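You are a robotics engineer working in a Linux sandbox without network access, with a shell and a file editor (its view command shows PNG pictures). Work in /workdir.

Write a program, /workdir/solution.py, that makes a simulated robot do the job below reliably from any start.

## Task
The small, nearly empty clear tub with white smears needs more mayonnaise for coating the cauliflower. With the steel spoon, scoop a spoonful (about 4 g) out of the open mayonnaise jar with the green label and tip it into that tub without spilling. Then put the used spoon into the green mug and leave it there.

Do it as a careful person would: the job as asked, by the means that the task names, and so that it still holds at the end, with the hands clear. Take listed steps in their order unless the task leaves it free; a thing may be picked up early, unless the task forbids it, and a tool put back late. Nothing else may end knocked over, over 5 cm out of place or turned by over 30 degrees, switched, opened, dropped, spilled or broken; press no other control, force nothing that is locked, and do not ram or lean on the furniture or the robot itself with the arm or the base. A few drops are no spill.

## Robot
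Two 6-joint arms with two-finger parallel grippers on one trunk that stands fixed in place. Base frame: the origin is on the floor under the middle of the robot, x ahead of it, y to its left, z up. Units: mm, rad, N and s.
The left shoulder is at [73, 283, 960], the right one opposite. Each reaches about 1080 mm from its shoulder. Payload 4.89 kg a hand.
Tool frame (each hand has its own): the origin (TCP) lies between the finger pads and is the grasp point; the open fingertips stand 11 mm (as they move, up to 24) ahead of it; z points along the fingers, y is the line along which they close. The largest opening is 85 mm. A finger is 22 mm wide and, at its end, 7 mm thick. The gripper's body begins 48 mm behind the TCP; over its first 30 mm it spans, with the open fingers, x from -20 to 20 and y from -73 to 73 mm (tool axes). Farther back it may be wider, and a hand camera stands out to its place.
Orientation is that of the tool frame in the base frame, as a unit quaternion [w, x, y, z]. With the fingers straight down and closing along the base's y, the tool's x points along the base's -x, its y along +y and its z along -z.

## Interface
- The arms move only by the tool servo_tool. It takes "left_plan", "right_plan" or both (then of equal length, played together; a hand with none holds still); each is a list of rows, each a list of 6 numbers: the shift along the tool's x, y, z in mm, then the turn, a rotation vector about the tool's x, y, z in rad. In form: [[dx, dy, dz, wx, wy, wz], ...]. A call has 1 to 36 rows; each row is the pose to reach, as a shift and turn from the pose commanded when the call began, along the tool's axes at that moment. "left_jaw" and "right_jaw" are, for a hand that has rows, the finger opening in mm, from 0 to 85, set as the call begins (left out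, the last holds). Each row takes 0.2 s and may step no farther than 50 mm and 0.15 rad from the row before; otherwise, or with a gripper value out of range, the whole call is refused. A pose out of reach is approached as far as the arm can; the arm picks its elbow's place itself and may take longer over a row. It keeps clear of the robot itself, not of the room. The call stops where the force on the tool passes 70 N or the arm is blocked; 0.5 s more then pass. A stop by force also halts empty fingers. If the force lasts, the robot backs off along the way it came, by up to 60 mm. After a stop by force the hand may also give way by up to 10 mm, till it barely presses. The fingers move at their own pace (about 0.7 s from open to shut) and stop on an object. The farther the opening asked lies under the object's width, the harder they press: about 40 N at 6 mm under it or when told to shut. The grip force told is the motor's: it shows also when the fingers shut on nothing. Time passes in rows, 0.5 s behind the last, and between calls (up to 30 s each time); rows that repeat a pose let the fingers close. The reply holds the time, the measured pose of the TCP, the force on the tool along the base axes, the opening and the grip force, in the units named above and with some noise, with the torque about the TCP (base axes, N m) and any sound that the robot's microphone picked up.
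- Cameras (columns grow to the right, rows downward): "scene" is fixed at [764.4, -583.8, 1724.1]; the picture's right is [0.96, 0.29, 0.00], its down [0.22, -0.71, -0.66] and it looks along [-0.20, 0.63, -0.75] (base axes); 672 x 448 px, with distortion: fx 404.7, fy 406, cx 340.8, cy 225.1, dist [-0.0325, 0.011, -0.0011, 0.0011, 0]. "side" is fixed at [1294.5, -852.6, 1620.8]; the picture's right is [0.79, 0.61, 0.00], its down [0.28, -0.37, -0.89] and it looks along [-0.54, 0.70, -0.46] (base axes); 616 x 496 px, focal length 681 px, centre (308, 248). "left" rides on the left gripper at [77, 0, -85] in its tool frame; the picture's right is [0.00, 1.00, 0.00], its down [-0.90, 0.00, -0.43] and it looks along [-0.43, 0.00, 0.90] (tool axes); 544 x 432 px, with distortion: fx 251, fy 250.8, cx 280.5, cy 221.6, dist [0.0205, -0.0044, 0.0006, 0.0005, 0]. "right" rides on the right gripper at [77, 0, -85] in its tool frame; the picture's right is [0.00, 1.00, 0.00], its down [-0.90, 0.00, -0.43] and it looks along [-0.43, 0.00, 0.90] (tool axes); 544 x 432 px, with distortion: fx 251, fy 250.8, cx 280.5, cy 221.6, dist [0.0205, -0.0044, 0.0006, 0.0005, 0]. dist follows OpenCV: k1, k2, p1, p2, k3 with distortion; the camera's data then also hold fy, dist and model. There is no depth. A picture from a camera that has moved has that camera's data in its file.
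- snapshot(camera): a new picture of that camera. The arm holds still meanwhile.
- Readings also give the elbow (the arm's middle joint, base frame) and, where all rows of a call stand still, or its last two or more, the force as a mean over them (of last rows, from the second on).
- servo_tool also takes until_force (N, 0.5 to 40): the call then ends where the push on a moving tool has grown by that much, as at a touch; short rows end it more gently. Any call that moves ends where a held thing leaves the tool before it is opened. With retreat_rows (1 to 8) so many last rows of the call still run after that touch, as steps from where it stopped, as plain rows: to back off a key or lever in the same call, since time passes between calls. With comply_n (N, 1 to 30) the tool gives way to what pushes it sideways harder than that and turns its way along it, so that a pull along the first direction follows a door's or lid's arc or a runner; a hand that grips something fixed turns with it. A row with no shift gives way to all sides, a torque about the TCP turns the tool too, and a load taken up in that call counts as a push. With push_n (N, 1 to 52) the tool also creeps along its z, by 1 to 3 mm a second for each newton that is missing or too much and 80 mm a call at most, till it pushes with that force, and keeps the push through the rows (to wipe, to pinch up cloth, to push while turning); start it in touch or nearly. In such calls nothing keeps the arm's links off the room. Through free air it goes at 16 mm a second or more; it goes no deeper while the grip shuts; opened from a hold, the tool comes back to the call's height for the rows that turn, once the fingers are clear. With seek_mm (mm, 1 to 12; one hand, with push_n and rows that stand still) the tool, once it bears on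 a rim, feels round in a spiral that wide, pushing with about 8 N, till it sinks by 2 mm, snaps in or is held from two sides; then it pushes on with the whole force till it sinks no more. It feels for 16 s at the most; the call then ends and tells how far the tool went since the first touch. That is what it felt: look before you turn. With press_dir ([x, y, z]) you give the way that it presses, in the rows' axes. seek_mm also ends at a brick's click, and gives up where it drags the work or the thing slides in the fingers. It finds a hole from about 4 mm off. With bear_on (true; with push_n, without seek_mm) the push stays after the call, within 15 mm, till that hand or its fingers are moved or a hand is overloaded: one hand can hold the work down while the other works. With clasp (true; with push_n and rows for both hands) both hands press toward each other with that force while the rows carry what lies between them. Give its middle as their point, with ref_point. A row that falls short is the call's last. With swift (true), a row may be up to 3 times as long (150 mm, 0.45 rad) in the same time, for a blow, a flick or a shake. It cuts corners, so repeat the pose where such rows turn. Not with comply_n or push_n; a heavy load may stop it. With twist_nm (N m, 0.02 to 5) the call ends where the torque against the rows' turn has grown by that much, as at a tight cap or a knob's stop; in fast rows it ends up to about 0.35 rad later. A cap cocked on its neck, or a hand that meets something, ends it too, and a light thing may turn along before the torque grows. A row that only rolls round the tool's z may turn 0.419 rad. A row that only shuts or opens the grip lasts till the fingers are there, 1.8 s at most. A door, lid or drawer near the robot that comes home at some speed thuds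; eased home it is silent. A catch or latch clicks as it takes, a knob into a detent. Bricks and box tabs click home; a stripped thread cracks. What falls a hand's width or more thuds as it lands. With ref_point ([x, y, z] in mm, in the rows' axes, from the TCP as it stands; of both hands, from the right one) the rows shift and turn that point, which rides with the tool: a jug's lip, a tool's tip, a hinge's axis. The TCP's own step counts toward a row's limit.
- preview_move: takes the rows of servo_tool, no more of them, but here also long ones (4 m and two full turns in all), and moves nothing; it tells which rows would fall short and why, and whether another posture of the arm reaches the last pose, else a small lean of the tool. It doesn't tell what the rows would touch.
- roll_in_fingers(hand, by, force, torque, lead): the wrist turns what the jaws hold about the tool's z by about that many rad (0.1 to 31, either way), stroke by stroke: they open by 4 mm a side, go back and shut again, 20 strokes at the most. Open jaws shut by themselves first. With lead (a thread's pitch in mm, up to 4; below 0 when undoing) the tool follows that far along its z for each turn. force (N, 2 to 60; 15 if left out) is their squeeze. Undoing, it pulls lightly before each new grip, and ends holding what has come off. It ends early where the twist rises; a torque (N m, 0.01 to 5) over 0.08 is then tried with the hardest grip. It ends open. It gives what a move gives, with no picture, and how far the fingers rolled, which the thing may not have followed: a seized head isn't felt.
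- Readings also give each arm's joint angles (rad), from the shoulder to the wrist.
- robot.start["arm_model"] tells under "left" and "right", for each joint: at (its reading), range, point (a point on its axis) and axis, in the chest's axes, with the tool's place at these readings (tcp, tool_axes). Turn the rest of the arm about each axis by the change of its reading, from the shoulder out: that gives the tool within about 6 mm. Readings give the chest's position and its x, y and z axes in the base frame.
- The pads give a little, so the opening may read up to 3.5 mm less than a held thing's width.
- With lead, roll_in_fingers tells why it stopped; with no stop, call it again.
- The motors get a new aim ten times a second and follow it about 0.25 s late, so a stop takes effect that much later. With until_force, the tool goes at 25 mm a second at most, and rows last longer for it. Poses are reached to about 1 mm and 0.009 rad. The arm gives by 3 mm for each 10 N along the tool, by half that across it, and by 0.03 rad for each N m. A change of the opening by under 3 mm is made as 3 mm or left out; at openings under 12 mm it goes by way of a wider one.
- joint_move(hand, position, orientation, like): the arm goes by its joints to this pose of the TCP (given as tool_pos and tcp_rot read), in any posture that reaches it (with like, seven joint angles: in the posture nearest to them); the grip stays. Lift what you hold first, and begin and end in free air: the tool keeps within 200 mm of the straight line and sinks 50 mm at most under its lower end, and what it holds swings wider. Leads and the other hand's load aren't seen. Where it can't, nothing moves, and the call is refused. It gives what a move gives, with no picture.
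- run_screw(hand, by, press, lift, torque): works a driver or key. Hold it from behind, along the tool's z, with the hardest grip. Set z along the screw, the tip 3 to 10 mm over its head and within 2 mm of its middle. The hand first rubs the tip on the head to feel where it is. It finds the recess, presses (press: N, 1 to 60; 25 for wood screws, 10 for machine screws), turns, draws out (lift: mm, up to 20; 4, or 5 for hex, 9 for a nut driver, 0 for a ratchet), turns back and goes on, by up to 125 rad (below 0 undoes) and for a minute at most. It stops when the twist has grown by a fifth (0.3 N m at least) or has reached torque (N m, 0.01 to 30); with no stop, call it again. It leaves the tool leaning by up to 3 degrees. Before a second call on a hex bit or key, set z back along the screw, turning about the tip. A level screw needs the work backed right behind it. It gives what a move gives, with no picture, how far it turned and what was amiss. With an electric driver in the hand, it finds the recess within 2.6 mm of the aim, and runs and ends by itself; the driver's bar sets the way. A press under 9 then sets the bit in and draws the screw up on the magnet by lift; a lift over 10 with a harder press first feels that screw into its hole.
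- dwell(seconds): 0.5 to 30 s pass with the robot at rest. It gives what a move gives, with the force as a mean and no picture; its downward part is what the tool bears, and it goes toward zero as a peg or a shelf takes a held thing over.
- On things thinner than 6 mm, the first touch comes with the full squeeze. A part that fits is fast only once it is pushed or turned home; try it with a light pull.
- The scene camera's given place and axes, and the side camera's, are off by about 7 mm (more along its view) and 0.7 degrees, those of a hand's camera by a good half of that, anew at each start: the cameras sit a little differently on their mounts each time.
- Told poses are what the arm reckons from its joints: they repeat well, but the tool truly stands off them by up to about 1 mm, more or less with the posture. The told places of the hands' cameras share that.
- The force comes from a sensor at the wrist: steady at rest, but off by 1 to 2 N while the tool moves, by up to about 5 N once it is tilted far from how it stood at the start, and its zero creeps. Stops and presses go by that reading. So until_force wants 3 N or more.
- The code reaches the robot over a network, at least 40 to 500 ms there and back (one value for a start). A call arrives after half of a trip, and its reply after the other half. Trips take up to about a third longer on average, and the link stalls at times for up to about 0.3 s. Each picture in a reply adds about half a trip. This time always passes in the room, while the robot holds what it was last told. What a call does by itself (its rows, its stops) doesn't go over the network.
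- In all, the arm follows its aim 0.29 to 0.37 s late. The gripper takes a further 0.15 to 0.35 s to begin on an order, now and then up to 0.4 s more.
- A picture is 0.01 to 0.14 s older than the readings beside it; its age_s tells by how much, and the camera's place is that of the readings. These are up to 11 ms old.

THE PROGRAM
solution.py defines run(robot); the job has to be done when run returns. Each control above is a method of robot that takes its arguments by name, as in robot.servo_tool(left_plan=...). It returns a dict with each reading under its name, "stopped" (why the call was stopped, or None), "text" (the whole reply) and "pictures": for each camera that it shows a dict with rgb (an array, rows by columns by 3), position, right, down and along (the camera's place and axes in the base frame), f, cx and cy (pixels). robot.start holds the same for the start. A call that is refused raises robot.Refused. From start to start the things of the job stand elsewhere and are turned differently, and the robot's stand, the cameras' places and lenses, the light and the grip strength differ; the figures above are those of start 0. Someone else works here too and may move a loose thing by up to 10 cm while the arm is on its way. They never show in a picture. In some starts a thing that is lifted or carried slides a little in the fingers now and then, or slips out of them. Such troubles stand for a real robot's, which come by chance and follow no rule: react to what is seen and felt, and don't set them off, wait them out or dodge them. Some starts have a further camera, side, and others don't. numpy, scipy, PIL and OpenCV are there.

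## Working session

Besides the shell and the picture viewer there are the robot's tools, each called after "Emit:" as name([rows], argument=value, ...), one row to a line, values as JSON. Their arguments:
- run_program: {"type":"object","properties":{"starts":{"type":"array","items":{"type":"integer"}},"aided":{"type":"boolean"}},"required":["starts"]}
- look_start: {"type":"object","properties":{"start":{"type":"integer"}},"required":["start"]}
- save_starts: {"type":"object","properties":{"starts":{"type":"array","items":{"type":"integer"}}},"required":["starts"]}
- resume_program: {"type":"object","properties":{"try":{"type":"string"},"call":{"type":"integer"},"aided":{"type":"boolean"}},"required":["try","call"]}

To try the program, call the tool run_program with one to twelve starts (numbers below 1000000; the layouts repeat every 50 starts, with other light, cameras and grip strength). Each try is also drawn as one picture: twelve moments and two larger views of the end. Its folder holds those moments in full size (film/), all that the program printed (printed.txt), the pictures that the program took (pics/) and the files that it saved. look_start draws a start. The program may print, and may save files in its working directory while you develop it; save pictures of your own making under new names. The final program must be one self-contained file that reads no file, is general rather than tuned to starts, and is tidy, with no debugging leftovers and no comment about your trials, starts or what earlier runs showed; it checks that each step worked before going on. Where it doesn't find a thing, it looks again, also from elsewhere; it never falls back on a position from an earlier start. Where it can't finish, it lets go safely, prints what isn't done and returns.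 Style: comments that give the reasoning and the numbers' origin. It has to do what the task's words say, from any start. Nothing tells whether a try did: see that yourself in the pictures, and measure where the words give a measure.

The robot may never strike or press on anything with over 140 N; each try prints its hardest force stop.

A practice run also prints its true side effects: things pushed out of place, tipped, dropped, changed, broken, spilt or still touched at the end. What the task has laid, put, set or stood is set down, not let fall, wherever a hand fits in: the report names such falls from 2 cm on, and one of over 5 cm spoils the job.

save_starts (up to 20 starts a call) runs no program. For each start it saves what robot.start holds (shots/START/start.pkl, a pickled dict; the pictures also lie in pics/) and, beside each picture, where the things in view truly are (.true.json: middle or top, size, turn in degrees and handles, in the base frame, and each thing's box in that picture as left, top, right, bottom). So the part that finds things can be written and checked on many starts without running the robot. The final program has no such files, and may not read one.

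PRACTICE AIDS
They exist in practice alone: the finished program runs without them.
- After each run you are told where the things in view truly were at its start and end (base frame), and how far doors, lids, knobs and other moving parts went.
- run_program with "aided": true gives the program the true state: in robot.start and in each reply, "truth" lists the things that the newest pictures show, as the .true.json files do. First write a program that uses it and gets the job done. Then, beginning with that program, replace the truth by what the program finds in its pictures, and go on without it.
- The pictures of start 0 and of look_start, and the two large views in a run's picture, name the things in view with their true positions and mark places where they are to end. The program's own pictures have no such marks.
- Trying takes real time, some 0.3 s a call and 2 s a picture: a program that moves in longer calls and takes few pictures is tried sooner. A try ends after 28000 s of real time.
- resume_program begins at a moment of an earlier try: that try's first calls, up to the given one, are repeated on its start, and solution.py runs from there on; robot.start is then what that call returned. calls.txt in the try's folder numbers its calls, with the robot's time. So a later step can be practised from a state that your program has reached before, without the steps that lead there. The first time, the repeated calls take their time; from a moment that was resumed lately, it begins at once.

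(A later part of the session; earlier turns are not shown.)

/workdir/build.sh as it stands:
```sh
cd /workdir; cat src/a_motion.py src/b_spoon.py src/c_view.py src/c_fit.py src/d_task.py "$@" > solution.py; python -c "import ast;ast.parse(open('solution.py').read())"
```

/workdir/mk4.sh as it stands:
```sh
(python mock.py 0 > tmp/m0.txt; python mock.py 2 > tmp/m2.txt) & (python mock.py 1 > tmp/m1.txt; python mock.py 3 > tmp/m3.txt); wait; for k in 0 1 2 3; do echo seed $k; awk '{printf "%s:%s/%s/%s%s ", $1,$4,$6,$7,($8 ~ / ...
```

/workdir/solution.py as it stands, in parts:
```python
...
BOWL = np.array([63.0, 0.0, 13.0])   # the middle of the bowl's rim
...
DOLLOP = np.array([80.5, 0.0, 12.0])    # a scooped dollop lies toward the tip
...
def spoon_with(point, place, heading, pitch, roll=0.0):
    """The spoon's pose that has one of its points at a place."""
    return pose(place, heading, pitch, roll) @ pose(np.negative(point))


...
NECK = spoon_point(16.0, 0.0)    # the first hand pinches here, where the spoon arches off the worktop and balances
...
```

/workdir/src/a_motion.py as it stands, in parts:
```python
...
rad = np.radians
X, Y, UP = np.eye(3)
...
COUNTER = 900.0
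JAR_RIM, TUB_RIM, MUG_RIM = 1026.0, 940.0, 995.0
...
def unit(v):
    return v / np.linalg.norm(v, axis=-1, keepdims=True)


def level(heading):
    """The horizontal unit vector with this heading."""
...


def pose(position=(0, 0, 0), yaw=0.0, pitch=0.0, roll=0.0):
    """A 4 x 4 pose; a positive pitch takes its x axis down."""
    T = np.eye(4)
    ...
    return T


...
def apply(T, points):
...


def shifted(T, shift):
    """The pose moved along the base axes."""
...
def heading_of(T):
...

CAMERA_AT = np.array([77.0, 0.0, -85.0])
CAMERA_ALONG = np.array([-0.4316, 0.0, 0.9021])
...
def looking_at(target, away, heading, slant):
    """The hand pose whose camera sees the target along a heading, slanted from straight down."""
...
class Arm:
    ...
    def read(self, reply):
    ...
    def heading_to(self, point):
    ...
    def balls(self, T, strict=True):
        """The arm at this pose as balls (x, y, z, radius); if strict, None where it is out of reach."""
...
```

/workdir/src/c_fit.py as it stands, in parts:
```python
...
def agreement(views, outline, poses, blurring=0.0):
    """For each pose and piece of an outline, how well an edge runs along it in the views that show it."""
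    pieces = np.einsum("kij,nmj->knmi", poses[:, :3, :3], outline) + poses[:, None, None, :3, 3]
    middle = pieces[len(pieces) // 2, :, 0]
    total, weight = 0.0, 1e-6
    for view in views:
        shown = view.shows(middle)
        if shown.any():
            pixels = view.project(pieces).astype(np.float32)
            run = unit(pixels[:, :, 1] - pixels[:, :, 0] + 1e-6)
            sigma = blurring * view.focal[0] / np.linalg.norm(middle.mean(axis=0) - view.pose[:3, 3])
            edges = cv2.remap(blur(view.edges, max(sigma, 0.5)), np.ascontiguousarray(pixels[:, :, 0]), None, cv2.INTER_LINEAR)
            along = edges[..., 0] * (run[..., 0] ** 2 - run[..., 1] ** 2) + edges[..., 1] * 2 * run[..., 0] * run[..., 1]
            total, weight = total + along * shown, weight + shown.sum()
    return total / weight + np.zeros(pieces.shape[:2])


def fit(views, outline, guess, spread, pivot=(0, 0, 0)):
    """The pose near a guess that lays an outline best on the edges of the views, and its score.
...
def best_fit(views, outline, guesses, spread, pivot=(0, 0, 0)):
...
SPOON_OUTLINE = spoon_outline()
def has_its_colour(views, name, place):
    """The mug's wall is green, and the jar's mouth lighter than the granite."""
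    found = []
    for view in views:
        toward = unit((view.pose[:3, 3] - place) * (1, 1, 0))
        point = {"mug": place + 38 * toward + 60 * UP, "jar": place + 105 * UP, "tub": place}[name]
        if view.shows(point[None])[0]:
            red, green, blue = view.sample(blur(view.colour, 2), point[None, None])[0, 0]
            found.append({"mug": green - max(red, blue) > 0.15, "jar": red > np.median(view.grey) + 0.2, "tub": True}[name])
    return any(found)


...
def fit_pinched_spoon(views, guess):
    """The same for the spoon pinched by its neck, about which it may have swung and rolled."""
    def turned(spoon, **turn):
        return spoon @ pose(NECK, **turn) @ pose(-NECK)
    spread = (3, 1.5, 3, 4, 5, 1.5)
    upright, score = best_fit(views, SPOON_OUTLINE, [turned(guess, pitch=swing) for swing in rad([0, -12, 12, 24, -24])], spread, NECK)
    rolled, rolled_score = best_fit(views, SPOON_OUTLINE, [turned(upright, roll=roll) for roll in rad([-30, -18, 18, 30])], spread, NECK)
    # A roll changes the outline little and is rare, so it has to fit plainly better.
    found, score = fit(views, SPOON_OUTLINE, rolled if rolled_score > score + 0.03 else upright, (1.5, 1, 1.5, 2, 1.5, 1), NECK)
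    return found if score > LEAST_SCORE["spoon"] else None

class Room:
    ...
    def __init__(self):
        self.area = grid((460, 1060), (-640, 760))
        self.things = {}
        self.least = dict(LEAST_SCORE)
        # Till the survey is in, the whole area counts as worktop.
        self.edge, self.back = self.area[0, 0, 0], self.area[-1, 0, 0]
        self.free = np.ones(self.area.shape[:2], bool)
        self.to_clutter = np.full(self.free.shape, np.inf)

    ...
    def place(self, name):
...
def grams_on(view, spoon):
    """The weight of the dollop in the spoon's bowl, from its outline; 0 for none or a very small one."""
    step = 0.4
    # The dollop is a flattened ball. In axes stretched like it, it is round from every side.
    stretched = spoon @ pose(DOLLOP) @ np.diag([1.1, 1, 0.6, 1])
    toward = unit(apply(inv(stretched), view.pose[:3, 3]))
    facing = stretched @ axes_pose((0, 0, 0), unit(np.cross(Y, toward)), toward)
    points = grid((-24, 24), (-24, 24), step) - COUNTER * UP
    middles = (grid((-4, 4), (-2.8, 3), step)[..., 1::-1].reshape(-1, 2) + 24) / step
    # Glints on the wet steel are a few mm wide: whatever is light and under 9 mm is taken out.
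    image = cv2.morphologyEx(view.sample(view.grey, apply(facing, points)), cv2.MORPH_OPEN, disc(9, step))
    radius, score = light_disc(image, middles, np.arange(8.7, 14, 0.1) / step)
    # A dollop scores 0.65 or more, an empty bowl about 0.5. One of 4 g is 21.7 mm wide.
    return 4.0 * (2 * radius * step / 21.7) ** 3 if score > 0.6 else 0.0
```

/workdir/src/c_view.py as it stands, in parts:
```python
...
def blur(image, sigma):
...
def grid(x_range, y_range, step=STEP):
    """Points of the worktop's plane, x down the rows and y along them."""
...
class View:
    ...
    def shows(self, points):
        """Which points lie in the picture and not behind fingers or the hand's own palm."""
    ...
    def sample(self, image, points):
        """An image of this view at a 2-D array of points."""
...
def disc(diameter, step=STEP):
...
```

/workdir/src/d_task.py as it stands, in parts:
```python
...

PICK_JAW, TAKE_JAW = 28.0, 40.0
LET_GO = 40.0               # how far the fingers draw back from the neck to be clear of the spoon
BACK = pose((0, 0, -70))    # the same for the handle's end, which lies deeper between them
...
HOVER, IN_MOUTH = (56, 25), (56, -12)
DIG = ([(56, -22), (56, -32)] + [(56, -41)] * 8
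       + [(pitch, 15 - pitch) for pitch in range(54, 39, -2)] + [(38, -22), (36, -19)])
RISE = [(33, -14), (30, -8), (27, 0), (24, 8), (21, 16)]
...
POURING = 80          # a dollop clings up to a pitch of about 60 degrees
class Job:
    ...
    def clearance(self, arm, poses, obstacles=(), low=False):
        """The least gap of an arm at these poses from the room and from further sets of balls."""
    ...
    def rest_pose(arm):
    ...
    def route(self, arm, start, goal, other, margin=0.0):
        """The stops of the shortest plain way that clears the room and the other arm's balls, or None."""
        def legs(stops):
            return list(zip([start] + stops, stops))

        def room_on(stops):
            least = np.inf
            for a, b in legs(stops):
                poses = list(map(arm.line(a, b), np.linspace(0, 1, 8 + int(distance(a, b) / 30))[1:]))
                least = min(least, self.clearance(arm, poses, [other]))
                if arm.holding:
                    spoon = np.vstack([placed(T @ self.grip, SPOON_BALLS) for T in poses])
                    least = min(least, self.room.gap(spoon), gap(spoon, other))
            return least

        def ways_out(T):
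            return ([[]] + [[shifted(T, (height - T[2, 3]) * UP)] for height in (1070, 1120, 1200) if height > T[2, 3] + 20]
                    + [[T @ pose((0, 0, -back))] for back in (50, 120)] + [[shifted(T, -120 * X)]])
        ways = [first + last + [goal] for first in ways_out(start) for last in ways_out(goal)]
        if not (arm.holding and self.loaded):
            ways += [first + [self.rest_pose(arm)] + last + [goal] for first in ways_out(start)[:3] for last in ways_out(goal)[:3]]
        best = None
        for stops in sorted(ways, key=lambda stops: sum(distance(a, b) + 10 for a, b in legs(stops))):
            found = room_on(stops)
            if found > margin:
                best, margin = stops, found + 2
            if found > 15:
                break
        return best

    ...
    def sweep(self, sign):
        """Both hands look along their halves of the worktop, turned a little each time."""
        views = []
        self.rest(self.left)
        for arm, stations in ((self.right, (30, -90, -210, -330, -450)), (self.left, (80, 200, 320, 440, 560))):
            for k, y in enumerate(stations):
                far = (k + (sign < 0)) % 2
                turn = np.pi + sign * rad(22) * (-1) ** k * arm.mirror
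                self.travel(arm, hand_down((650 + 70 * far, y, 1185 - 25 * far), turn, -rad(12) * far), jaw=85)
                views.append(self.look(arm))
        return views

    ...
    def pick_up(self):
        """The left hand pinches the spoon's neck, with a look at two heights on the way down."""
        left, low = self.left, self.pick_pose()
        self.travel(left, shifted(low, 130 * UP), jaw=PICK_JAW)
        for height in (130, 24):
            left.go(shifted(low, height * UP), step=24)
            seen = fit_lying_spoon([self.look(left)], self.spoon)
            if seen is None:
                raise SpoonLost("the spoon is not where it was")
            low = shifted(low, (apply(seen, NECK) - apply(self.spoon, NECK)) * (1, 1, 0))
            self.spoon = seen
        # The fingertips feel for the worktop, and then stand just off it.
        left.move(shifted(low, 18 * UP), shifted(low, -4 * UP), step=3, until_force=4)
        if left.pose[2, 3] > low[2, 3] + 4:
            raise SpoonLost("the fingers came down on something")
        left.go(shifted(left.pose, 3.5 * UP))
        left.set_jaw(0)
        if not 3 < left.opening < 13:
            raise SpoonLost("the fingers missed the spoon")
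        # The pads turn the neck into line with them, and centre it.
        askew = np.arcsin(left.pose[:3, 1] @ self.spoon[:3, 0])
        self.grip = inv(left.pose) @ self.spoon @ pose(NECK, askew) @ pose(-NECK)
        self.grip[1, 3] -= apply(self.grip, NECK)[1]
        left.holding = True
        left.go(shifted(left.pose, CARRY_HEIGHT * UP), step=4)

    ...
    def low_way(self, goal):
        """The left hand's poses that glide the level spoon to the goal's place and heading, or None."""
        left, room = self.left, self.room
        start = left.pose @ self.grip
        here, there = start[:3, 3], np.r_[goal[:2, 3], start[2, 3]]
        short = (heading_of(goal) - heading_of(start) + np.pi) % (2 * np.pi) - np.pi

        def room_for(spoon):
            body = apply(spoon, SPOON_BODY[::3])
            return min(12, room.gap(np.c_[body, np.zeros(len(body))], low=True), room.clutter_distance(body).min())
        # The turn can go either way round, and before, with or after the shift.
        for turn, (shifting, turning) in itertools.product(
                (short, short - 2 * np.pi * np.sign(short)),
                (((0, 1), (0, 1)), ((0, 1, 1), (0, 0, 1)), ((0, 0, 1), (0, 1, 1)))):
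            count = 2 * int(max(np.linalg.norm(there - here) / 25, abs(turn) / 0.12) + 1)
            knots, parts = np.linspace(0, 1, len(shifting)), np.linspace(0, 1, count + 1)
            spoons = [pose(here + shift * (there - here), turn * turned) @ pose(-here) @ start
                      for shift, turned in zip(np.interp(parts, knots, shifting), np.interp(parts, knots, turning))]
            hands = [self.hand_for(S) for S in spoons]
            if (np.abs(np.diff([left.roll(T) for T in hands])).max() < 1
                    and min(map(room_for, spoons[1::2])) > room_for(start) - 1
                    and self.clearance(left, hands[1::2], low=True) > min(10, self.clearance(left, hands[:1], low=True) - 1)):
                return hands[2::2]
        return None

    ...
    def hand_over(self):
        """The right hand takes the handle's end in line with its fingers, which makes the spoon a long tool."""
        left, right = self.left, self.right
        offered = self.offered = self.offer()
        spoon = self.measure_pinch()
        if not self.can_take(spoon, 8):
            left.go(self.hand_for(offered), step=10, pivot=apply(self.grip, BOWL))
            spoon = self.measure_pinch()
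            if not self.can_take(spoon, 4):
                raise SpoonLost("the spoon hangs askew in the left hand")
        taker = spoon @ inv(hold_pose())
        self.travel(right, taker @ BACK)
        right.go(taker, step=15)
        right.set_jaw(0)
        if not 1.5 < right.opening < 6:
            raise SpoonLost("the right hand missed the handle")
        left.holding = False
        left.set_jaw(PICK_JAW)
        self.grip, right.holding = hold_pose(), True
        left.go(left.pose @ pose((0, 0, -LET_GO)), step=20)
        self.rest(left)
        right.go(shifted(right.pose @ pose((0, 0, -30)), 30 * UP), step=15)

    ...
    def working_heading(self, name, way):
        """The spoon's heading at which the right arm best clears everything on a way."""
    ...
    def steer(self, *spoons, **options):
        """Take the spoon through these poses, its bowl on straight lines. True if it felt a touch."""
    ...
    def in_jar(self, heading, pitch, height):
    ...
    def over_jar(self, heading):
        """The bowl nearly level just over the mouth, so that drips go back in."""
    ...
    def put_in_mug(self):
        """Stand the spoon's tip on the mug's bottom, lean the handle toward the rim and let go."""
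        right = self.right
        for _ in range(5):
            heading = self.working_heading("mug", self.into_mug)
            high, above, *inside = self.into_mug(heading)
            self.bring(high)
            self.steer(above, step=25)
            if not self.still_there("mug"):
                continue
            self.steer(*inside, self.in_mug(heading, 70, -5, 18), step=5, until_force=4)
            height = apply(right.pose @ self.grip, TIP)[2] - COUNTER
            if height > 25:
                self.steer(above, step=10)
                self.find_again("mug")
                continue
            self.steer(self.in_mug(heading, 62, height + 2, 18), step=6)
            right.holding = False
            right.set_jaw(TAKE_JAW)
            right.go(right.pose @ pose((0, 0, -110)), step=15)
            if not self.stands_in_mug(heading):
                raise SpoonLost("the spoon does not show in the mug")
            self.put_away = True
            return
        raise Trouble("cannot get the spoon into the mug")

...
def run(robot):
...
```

View /workdir/tmp/m.png

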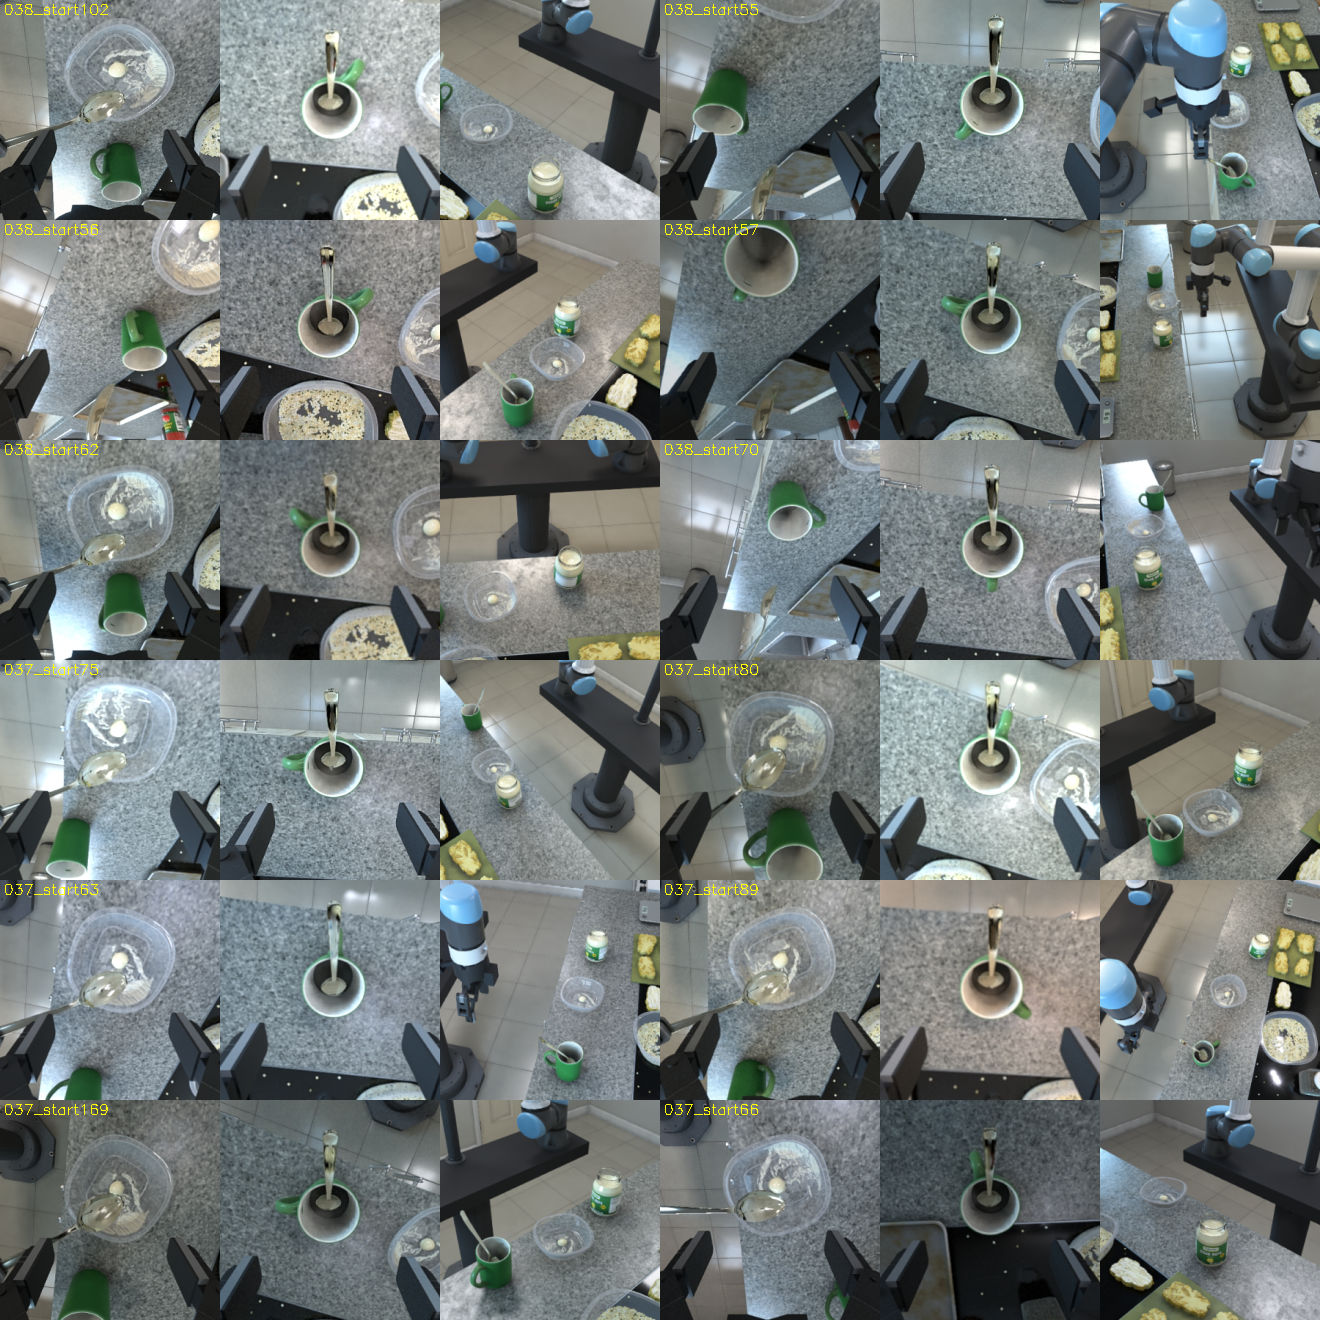

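```bash
cd /workdir && python - <<'E'
import glob,re
A=[];B=[];C=[];Dd=[]
for f in glob.glob('runs/029_*/diag.txt')+glob.glob('runs/03[078]_*/diag.txt'):
    L=open(f).read().splitlines();seen=0
    for k,l in enumerate(L):
        if 'viewbowl' in l and 'best' in l and 'disc' in L[k+1]:
            sc=float(L[k+1].split()[-1])
            if 'tipout' in l: (B if seen else A).append(sc);seen=1
            else: (C if sc>0.6 else Dd).append(sc)
for n,x in (('tub loaded',A),('tub empty',B),('jar loaded',C),('jar empty',Dd)): x=sorted(x);print(n,len(x),x[:8],x[-8:])
E
awk 'length>120{print FILENAME":"FNR": "$0}' src/[a-d]_*.py
```

```text
tub loaded 42 [0.7, 0.72, 0.76, 0.77, 0.78, 0.78, 0.79, 0.79] [0.83, 0.84, 0.84, 0.84, 0.84, 0.85, 0.85, 0.87]
tub empty 42 [0.14, 0.15, 0.15, 0.16, 0.17, 0.18, 0.19, 0.19] [0.41, 0.44, 0.44, 0.46, 0.49, 0.5, 0.51, 0.56]
jar loaded 88 [0.74, 0.74, 0.75, 0.75, 0.76, 0.77, 0.77, 0.77] [0.84, 0.84, 0.84, 0.84, 0.84, 0.85, 0.85, 0.86]
jar empty 94 [-0.17, -0.12, -0.1, -0.09, -0.09, -0.07, -0.07, -0.06] [0.38, 0.38, 0.38, 0.39, 0.39, 0.39, 0.4, 0.43]
src/a_motion.py:183:         links = ((self.base + aside, elbow + aside, 8, 75), (elbow + aside, elbow, 3, 80), (elbow, corner - aside, 9, 72),
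src/c_fit.py:36:             edges = cv2.remap(blur(view.edges, max(sigma, 0.5)), np.ascontiguousarray(pixels[:, :, 0]), None, cv2.INTER_LINEAR)
src/c_fit.py:37:             along = edges[..., 0] * (run[..., 0] ** 2 - run[..., 1] ** 2) + edges[..., 1] * 2 * run[..., 0] * run[..., 1]
src/c_fit.py:126:             found.append({"mug": green - max(red, blue) > 0.15, "jar": red > np.median(view.grey) + 0.2, "tub": True}[name])
src/c_fit.py:149:     upright, score = best_fit(views, SPOON_OUTLINE, [turned(guess, pitch=swing) for swing in rad([0, -12, 12, 24, -24])], spread, NECK)
src/c_fit.py:150:     rolled, rolled_score = best_fit(views, SPOON_OUTLINE, [turned(upright, roll=roll) for roll in rad([-30, -18, 18, 30])], spread, NECK)
src/c_fit.py:152:     found, score = fit(views, SPOON_OUTLINE, rolled if rolled_score > score + 0.03 else upright, (1.5, 1, 1.5, 2, 1.5, 1), NECK)
src/c_fit.py:232:         return min((np.hypot(np.maximum(aside, 0), np.maximum(above, 0)) - balls[:, 3]).min() for aside, above in beyond)
src/c_fit.py:244:         inward = -(cv2.remap(slopes, np.float32(middles[:, None] + out * radius), None, cv2.INTER_LINEAR) * out).sum(axis=2)
src/c_view.py:149:     patches, count = ndimage.label(cv2.morphologyEx(np.uint8((blur(best, 1.5) > 0.6) & (lines < 0.36)), cv2.MORPH_OPEN, disc(25)))
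src/d_task.py:80:             return ([[]] + [[shifted(T, (height - T[2, 3]) * UP)] for height in (1070, 1120, 1200) if height > T[2, 3] + 20]
src/d_task.py:84:             ways += [first + [self.rest_pose(arm)] + last + [goal] for first in ways_out(start)[:3] for last in ways_out(goal)[:3]]
src/d_task.py:119:             T = looking_at(target, away + farther, arm.heading_to(target) + rad(turn + more_turn), rad(slant + more_slant))
src/d_task.py:258:         """Whether the right hand gets at the handle of the spoon that the left holds in this pose, with some mm to spare."""
src/d_task.py:277:                     # Counted in mm of way: turning, nearness to the worktop's borders, an odd heading and a steep pitch.
src/d_task.py:307:                     and self.clearance(left, hands[1::2], low=True) > min(10, self.clearance(left, hands[:1], low=True) - 1)):
src/d_task.py:379:                 spoon = spoon_with(BOWL, np.r_[apply(spoon, BOWL)[:2], COUNTER + 32], heading_of(spoon), rad(25) * (arm is right))
src/d_task.py:445:         return spoon_with(DOLLOP, self.room.place("jar") + (JAR_RIM - COUNTER + 22) * UP + 8 * level(heading), heading, rad(18))
src/d_task.py:469:         self.steer(self.in_jar(heading, *HOVER), upright, upright @ pose(BOWL, roll=rad(POURING)) @ pose(-BOWL), step=15)
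src/d_task.py:478:             heading = self.working_heading("jar", lambda h: [self.over_jar(h), self.in_jar(h, *DIG[2]), self.in_jar(h, *DIG[-1]),
```

```bash
cd /workdir && cp -r src old/src_038 && python - <<'E'
def sub(p,*pairs):
    s=open(p).read()
    for a,b in pairs:
        assert s.count(a)==1,(p,a)
        s=s.replace(a,b)
    open(p,'w').write(s)
sub('src/a_motion.py',
('''        links = ((self.base + aside, elbow + aside, 8, 75), (elbow + aside, elbow, 3, 80), (elbow, corner - aside, 9, 72),
                 (corner - aside, corner, 5, 62), (corner - 10 * link, centre, 4, 58))
''','''        links = ((self.base + aside, elbow + aside, 8, 75), (elbow + aside, elbow, 3, 80),
                 (elbow, corner - aside, 9, 72), (corner - aside, corner, 5, 62), (corner - 10 * link, centre, 4, 58))
'''),
('''CAMERA_AT = np.array''','''# The hand's camera in tool axes, from the robot's data.
CAMERA_AT = np.array'''))
sub('src/c_view.py',
('''    patches, count = ndimage.label(cv2.morphologyEx(np.uint8((blur(best, 1.5) > 0.6) & (lines < 0.36)), cv2.MORPH_OPEN, disc(25)))
''','''    bare = np.uint8((blur(best, 1.5) > 0.6) & (lines < 0.36))
    patches, count = ndimage.label(cv2.morphologyEx(bare, cv2.MORPH_OPEN, disc(25)))
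'''))
sub('src/c_fit.py',
('''            edges = cv2.remap(blur(view.edges, max(sigma, 0.5)), np.ascontiguousarray(pixels[:, :, 0]), None, cv2.INTER_LINEAR)
            along = edges[..., 0] * (run[..., 0] ** 2 - run[..., 1] ** 2) + edges[..., 1] * 2 * run[..., 0] * run[..., 1]
''','''            edges = cv2.remap(blur(view.edges, max(sigma, 0.5)), pixels[:, :, 0].copy(), None, cv2.INTER_LINEAR)
            along = edges[..., 0] * (dx ** 2 - dy ** 2) + edges[..., 1] * 2 * dx * dy
'''),
('''            run = unit(pixels[:, :, 1] - pixels[:, :, 0] + 1e-6)
''','''            dx, dy = np.moveaxis(unit(pixels[:, :, 1] - pixels[:, :, 0] + 1e-6), -1, 0)
'''),
('''    found = []
    for view in views:
        toward = unit((view.pose[:3, 3] - place) * (1, 1, 0))
        point = {"mug": place + 38 * toward + 60 * UP, "jar": place + 105 * UP, "tub": place}[name]
        if view.shows(point[None])[0]:
            red, green, blue = view.sample(blur(view.colour, 2), point[None, None])[0, 0]
            found.append({"mug": green - max(red, blue) > 0.15, "jar": red > np.median(view.grey) + 0.2, "tub": True}[name])
    return any(found)
''','''    if name == "tub":
        return True
    for view in views:
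        toward = unit((view.pose[:3, 3] - place) * (1, 1, 0))
        point = place + (38 * toward + 60 * UP if name == "mug" else 105 * UP)
        if view.shows(point[None])[0]:
            red, green, blue = view.sample(blur(view.colour, 2), point[None, None])[0, 0]
            if green > max(red, blue) + 0.15 if name == "mug" else red > np.median(view.grey) + 0.2:
                return True
    return False
'''),
('''The mug's wall is green, and the jar's mouth lighter than the granite.''','''The mug's wall is green and the jar's mouth lighter than the granite; the tub is clear.'''),
('''    def turned(spoon, **turn):
        return spoon @ pose(NECK, **turn) @ pose(-NECK)
    spread = (3, 1.5, 3, 4, 5, 1.5)
    upright, score = best_fit(views, SPOON_OUTLINE, [turned(guess, pitch=swing) for swing in rad([0, -12, 12, 24, -24])], spread, NECK)
    rolled, rolled_score = best_fit(views, SPOON_OUTLINE, [turned(upright, roll=roll) for roll in rad([-30, -18, 18, 30])], spread, NECK)
    # A roll changes the outline little and is rare, so it has to fit plainly better.
    found, score = fit(views, SPOON_OUTLINE, rolled if rolled_score > score + 0.03 else upright, (1.5, 1, 1.5, 2, 1.5, 1), NECK)
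''','''    def best_turned(spoon, axis, angles):
        guesses = [spoon @ pose(NECK, **{axis: angle}) @ pose(-NECK) for angle in rad(angles)]
        return best_fit(views, SPOON_OUTLINE, guesses, (3, 1.5, 3, 4, 5, 1.5), NECK)
    found, score = best_turned(guess, "pitch", [0, -12, 12, 24, -24])
    rolled, rolled_score = best_turned(found, "roll", [-30, -18, 18, 30])
    # The pads resist a roll, and it changes the outline little: it has to fit plainly better.
    if rolled_score > score + 0.03:
        found = rolled
    found, score = fit(views, SPOON_OUTLINE, found, (1.5, 1, 1.5, 2, 1.5, 1), NECK)
'''),
('''        return min((np.hypot(np.maximum(aside, 0), np.maximum(above, 0)) - balls[:, 3]).min() for aside, above in beyond)
''','''        return min((np.hypot(*np.maximum(aside_and_above, 0)) - balls[:, 3]).min() for aside_and_above in beyond)
'''),
('''        inward = -(cv2.remap(slopes, np.float32(middles[:, None] + out * radius), None, cv2.INTER_LINEAR) * out).sum(axis=2)
''','''        rims = np.float32(middles[:, None] + out * radius)
        inward = -(cv2.remap(slopes, rims, None, cv2.INTER_LINEAR) * out).sum(axis=2)
'''),
('''    # A dollop scores 0.65 or more, an empty bowl about 0.5. One of 4 g is 21.7 mm wide.
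    return 4.0 * (2 * radius * step / 21.7) ** 3 if score > 0.6 else 0.0''','''    # A dollop's edge scores about 0.8, reflections in an empty bowl up to 0.55. A dollop of 4 g is 21.7 mm wide.
    return 4.0 * (2 * radius * step / 21.7) ** 3 if score > 0.62 else 0.0'''),
('''        self.area = grid((460, 1060), (-640, 760))
''','''        self.area = grid((460, 1060), (-640, 760))    # what lies before the robot within the arms' reach
'''))
sub('src/d_task.py',
('''            return ([[]] + [[shifted(T, (height - T[2, 3]) * UP)] for height in (1070, 1120, 1200) if height > T[2, 3] + 20]
                    + [[T @ pose((0, 0, -back))] for back in (50, 120)] + [[shifted(T, -120 * X)]])
''','''            """Straight on, up over the things, back along the fingers, or toward the robot."""
            return ([[]] + [[shifted(T, (z - T[2, 3]) * UP)] for z in (1070, 1120, 1200) if z > T[2, 3] + 20]
                    + [[T @ pose((0, 0, -back))] for back in (50, 120)] + [[shifted(T, -120 * X)]])
'''),
('''        if not (arm.holding and self.loaded):
            ways += [first + [self.rest_pose(arm)] + last + [goal] for first in ways_out(start)[:3] for last in ways_out(goal)[:3]]
''','''        # The way by the rest pose turns the fingers down, which would spill a dollop.
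        if not (arm.holding and self.loaded):
            ways += [first + [self.rest_pose(arm)] + last + [goal]
                     for first in ways_out(start)[:3] for last in ways_out(goal)[:3]]
'''),
('''            T = looking_at(target, away + farther, arm.heading_to(target) + rad(turn + more_turn), rad(slant + more_slant))
''','''            heading = arm.heading_to(target) + rad(turn + more_turn)
            T = looking_at(target, away + farther, heading, rad(slant + more_slant))
'''),
('''Whether the right hand gets at the handle of the spoon that the left holds in this pose, with some mm to spare.''','''Whether the right hand gets at the spoon that the left holds in this pose, with some mm to spare.'''),
('''# Counted in mm of way: turning, nearness to the worktop's borders, an odd heading and a steep pitch.''','''# Counted as mm of way: turning, nearness to the borders, an odd heading and a steep pitch.'''),
('''        # The turn can go either way round,''','''        # Neither the spoon nor the hand may come much nearer to anything than they are already.
        least_room, least_gap = room_for(start) - 1, min(10, self.clearance(left, [left.pose], low=True) - 1)
        # The turn can go either way round,'''),
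('''                    and min(map(room_for, spoons[1::2])) > room_for(start) - 1
                    and self.clearance(left, hands[1::2], low=True) > min(10, self.clearance(left, hands[:1], low=True) - 1)):
''','''                    and min(map(room_for, spoons[1::2])) > least_room
                    and self.clearance(left, hands[1::2], low=True) > least_gap):
'''),
('''                spoon = spoon_with(BOWL, np.r_[apply(spoon, BOWL)[:2], COUNTER + 32], heading_of(spoon), rad(25) * (arm is right))
''','''                pitch = rad(25) if arm is right else 0.0
                spoon = spoon_with(BOWL, np.r_[apply(spoon, BOWL)[:2], COUNTER + 32], heading_of(spoon), pitch)
'''),
('''        return spoon_with(DOLLOP, self.room.place("jar") + (JAR_RIM - COUNTER + 22) * UP + 8 * level(heading), heading, rad(18))
''','''        place = self.room.place("jar") + (JAR_RIM - COUNTER + 22) * UP
        return spoon_with(DOLLOP, place + 8 * level(heading), heading, rad(18))

    def jar_way(self, heading):
        """The poses of a scoop that ask most of the arm."""
        return [self.over_jar(heading)] + [self.in_jar(heading, *step) for step in (DIG[2], DIG[-1], RISE[2], HOVER)]
'''),
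('''        self.steer(self.in_jar(heading, *HOVER), upright, upright @ pose(BOWL, roll=rad(POURING)) @ pose(-BOWL), step=15)
''','''        rolled = upright @ pose(BOWL, roll=rad(POURING)) @ pose(-BOWL)
        self.steer(self.in_jar(heading, *HOVER), upright, rolled, step=15)
'''),
('''            heading = self.working_heading("jar", lambda h: [self.over_jar(h), self.in_jar(h, *DIG[2]), self.in_jar(h, *DIG[-1]),
                                                             self.in_jar(h, *RISE[2]), self.in_jar(h, *HOVER)])
''','''            heading = self.working_heading("jar", self.jar_way)
'''),
('''PICK_JAW, TAKE_JAW = 28.0, 40.0
''','''PICK_JAW, TAKE_JAW = 28.0, 40.0    # openings that leave the neck 11 mm a side, and the handle 18
'''),
('''        if not 3 < left.opening < 13:''','''        if not 3 < left.opening < 13:    # the neck is 5 to 7 mm wide'''),
('''        if not 1.5 < right.opening < 6:''','''        if not 1.5 < right.opening < 6:    # the curved handle holds the pads 3.5 mm apart'''),
('''            if height > 25:
''','''            if height > 25:    # the bottom is 7 mm thick, so the tip met something else
'''),
('''        """Both hands look along their halves of the worktop, turned a little each time."""
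        views = []
''','''        """Both hands look along their halves of the worktop, turned a little each time."""
        # 120 mm between pictures from some 350 mm up shows each place several times, from different sides.
        views = []
'''))
E
bash build.sh; awk 'length>120{print FILENAME":"FNR": "$0}' solution.py; bash mk4.sh | grep -v "^0:"; sed -n '/^# -* the job/,/def can_take/p' solution.py | head -130
```

```text
seed 0
seed 1
seed 2
seed 3
# --------------------------------------------------------------------------- the job

PICK_JAW, TAKE_JAW = 28.0, 40.0    # openings that leave the neck 11 mm a side, and the handle 18
LET_GO = 40.0               # how far the fingers draw back from the neck to be clear of the spoon
BACK = pose((0, 0, -70))    # the same for the handle's end, which lies deeper between them
CARRY_HEIGHT = 7.0    # a pinch on the neck's edges is a weak hold, so the spoon stays close to the worktop
# Views of the offered spoon: degrees round it from its side to its top, off its line and up; mm away.
FROM_ASIDE = [(0, swing, lift, 215) for swing in (35, 20, 5) for lift in (0, 18)]
FROM_ABOVE = [(rise, swing, 0, 235) for rise in (80, 60, 40) for swing in (15, 0)]
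WANTED, TOLERANCE = 4.0, 0.7    # grams
# The scoop as pairs of the spoon's pitch and its bowl's height over the jar's rim, a row each. The
# bowl goes in steeply, as the narrow mouth demands, and flattens on the way up as soon as it can.
HOVER, IN_MOUTH = (56, 25), (56, -12)
DIG = ([(56, -22), (56, -32)] + [(56, -41)] * 8
       + [(pitch, 15 - pitch) for pitch in range(54, 39, -2)] + [(38, -22), (36, -19)])
RISE = [(33, -14), (30, -8), (27, 0), (24, 8), (21, 16)]
GRAMS_PER_MM = 0.8    # what a deeper dig adds
POURING = 80          # a dollop clings up to a pitch of about 60 degrees


class Job:
    def __init__(self, robot):
        self.robot = robot
        self.left, self.right = Arm(robot, "left"), Arm(robot, "right")
        self.mounts = {"left": np.eye(4), "right": np.eye(4)}
        self.room = Room()
        self.spoon = None    # the spoon's pose when it last lay on the worktop
        self.grip = None     # its pose in the hand that holds it
        self.offered = None  # its pose when it went from hand to hand
        self.loaded = self.served = self.put_away = False

    def look(self, arm):
        return View(self.robot.snapshot(camera=arm.side)["pictures"][arm.side], arm, self.mounts[arm.side])

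    def hand_for(self, spoon):
        return spoon @ inv(self.grip)

    # ----------------------------------------------------------------- keeping clear

    def other(self, arm):
        return self.left if arm is self.right else self.right

    def body(self, arm, T):
        """An arm at a pose as balls, with the spoon if it holds it."""
        balls = arm.balls(T, strict=False)
        return np.vstack([balls, placed(T @ self.grip, SPOON_BALLS)]) if arm.holding else balls

    def clearance(self, arm, poses, obstacles=(), low=False):
        """The least gap of an arm at these poses from the room and from further sets of balls."""
        least = np.inf
        for T in poses:
            balls = arm.balls(T)
            if balls is None:
                return -np.inf
            least = min([least, self.room.gap(balls, low)] + [gap(balls, others) for others in obstacles])
        return least

    @staticmethod
    def rest_pose(arm):
        return hand_down((520, -430 * arm.mirror, 1250), np.pi)

    def route(self, arm, start, goal, other, margin=0.0):
        """The stops of the shortest plain way that clears the room and the other arm's balls, or None."""
        def legs(stops):
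            return list(zip([start] + stops, stops))

        def room_on(stops):
            least = np.inf
            for a, b in legs(stops):
                poses = list(map(arm.line(a, b), np.linspace(0, 1, 8 + int(distance(a, b) / 30))[1:]))
                least = min(least, self.clearance(arm, poses, [other]))
                if arm.holding:
                    spoon = np.vstack([placed(T @ self.grip, SPOON_BALLS) for T in poses])
                    least = min(least, self.room.gap(spoon), gap(spoon, other))
            return least

        def ways_out(T):
            """Straight on, up over the things, back along the fingers, or toward the robot."""
            return ([[]] + [[shifted(T, (z - T[2, 3]) * UP)] for z in (1070, 1120, 1200) if z > T[2, 3] + 20]
                    + [[T @ pose((0, 0, -back))] for back in (50, 120)] + [[shifted(T, -120 * X)]])
        ways = [first + last + [goal] for first in ways_out(start) for last in ways_out(goal)]
        # The way by the rest pose turns the fingers down, which would spill a dollop.
        if not (arm.holding and self.loaded):
            ways += [first + [self.rest_pose(arm)] + last + [goal]
                     for first in ways_out(start)[:3] for last in ways_out(goal)[:3]]
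        best = None
        for stops in sorted(ways, key=lambda stops: sum(distance(a, b) + 10 for a, b in legs(stops))):
            found = room_on(stops)
            if found > margin:
                best, margin = stops, found + 2
            if found > 15:
                break
        return best

    def travel(self, arm, goal, **options):
        stops = self.route(arm, arm.pose, goal, self.body(self.other(arm), self.other(arm).pose))
        if stops is None:
            raise Trouble("no clear way for the %s arm" % arm.side)
        arm.go(*stops, **options)

    def rest(self, arm):
        if distance(arm.pose, self.rest_pose(arm)) > 20:
            self.travel(arm, self.rest_pose(arm))

    def make_way(self, spoons):
        """The left hand draws back as far as it must for the right to take the spoon through these poses."""
        left = self.left
        bodies = [self.body(self.right, self.hand_for(S)) for S in spoons]
        for back in (0, 70, 140):
            T = left.pose @ pose((0, 0, -back))
            if self.clearance(left, [T], bodies) > 25:
                return left.go(T) if back else None
        return self.rest(left)

    def view_of(self, arm, target, away, turn, slant=15):
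        """A picture of the target from a clear pose as near to the wished one as can be, or None."""
        other = self.body(self.other(arm), self.other(arm).pose)
        choices = itertools.product((0, -20, 20, -40, 40, -60, 60, -90, 90), (0, 10, -10, 20, 30), (0, 40, 90))
        for more_turn, more_slant, farther in sorted(choices, key=lambda c: abs(c[0]) + 2.5 * abs(c[1]) + c[2]):
            heading = arm.heading_to(target) + rad(turn + more_turn)
            T = looking_at(target, away + farther, heading, rad(slant + more_slant))
            if self.clearance(arm, [T], [other]) > 25:
                self.travel(arm, T, jaw=85)
                return self.look(arm)
        return None

    def views_of(self, arm, target, away, turns):
        views = [self.view_of(arm, target, away, turn) for turn in turns]
        return [view for view in views if view]
```

```bash
cd /workdir; ls; wc -l solution.py; python -m py_compile solution.py && echo ok; ls runs | tail -5
```

```text
build.sh
dev.py
e1.py
e2.py
e3.py
e4.py
e5.py
e6.py
e7.py
endcheck.py
lib0.py
mk.py
mk4.sh
mock.py
old
pics
runs
shots
solution.py
src
start0
t1.py
t10.py
t11.py
t12.py
t13.py
t14.py
t15.py
t16.py
t17.py
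t18.py
t19.py
t2.py
t20.py
t21.py
t22.py
t23.py
t24.py
t3.py
t4.py
t5.py
t6.py
t7.py
t8.py
t9.py
tmp
x1.py
x2.py
x3.py
x4.py
x5.py
1354 solution.py
ok
038_start55
038_start56
038_start57
038_start62
038_start70
```

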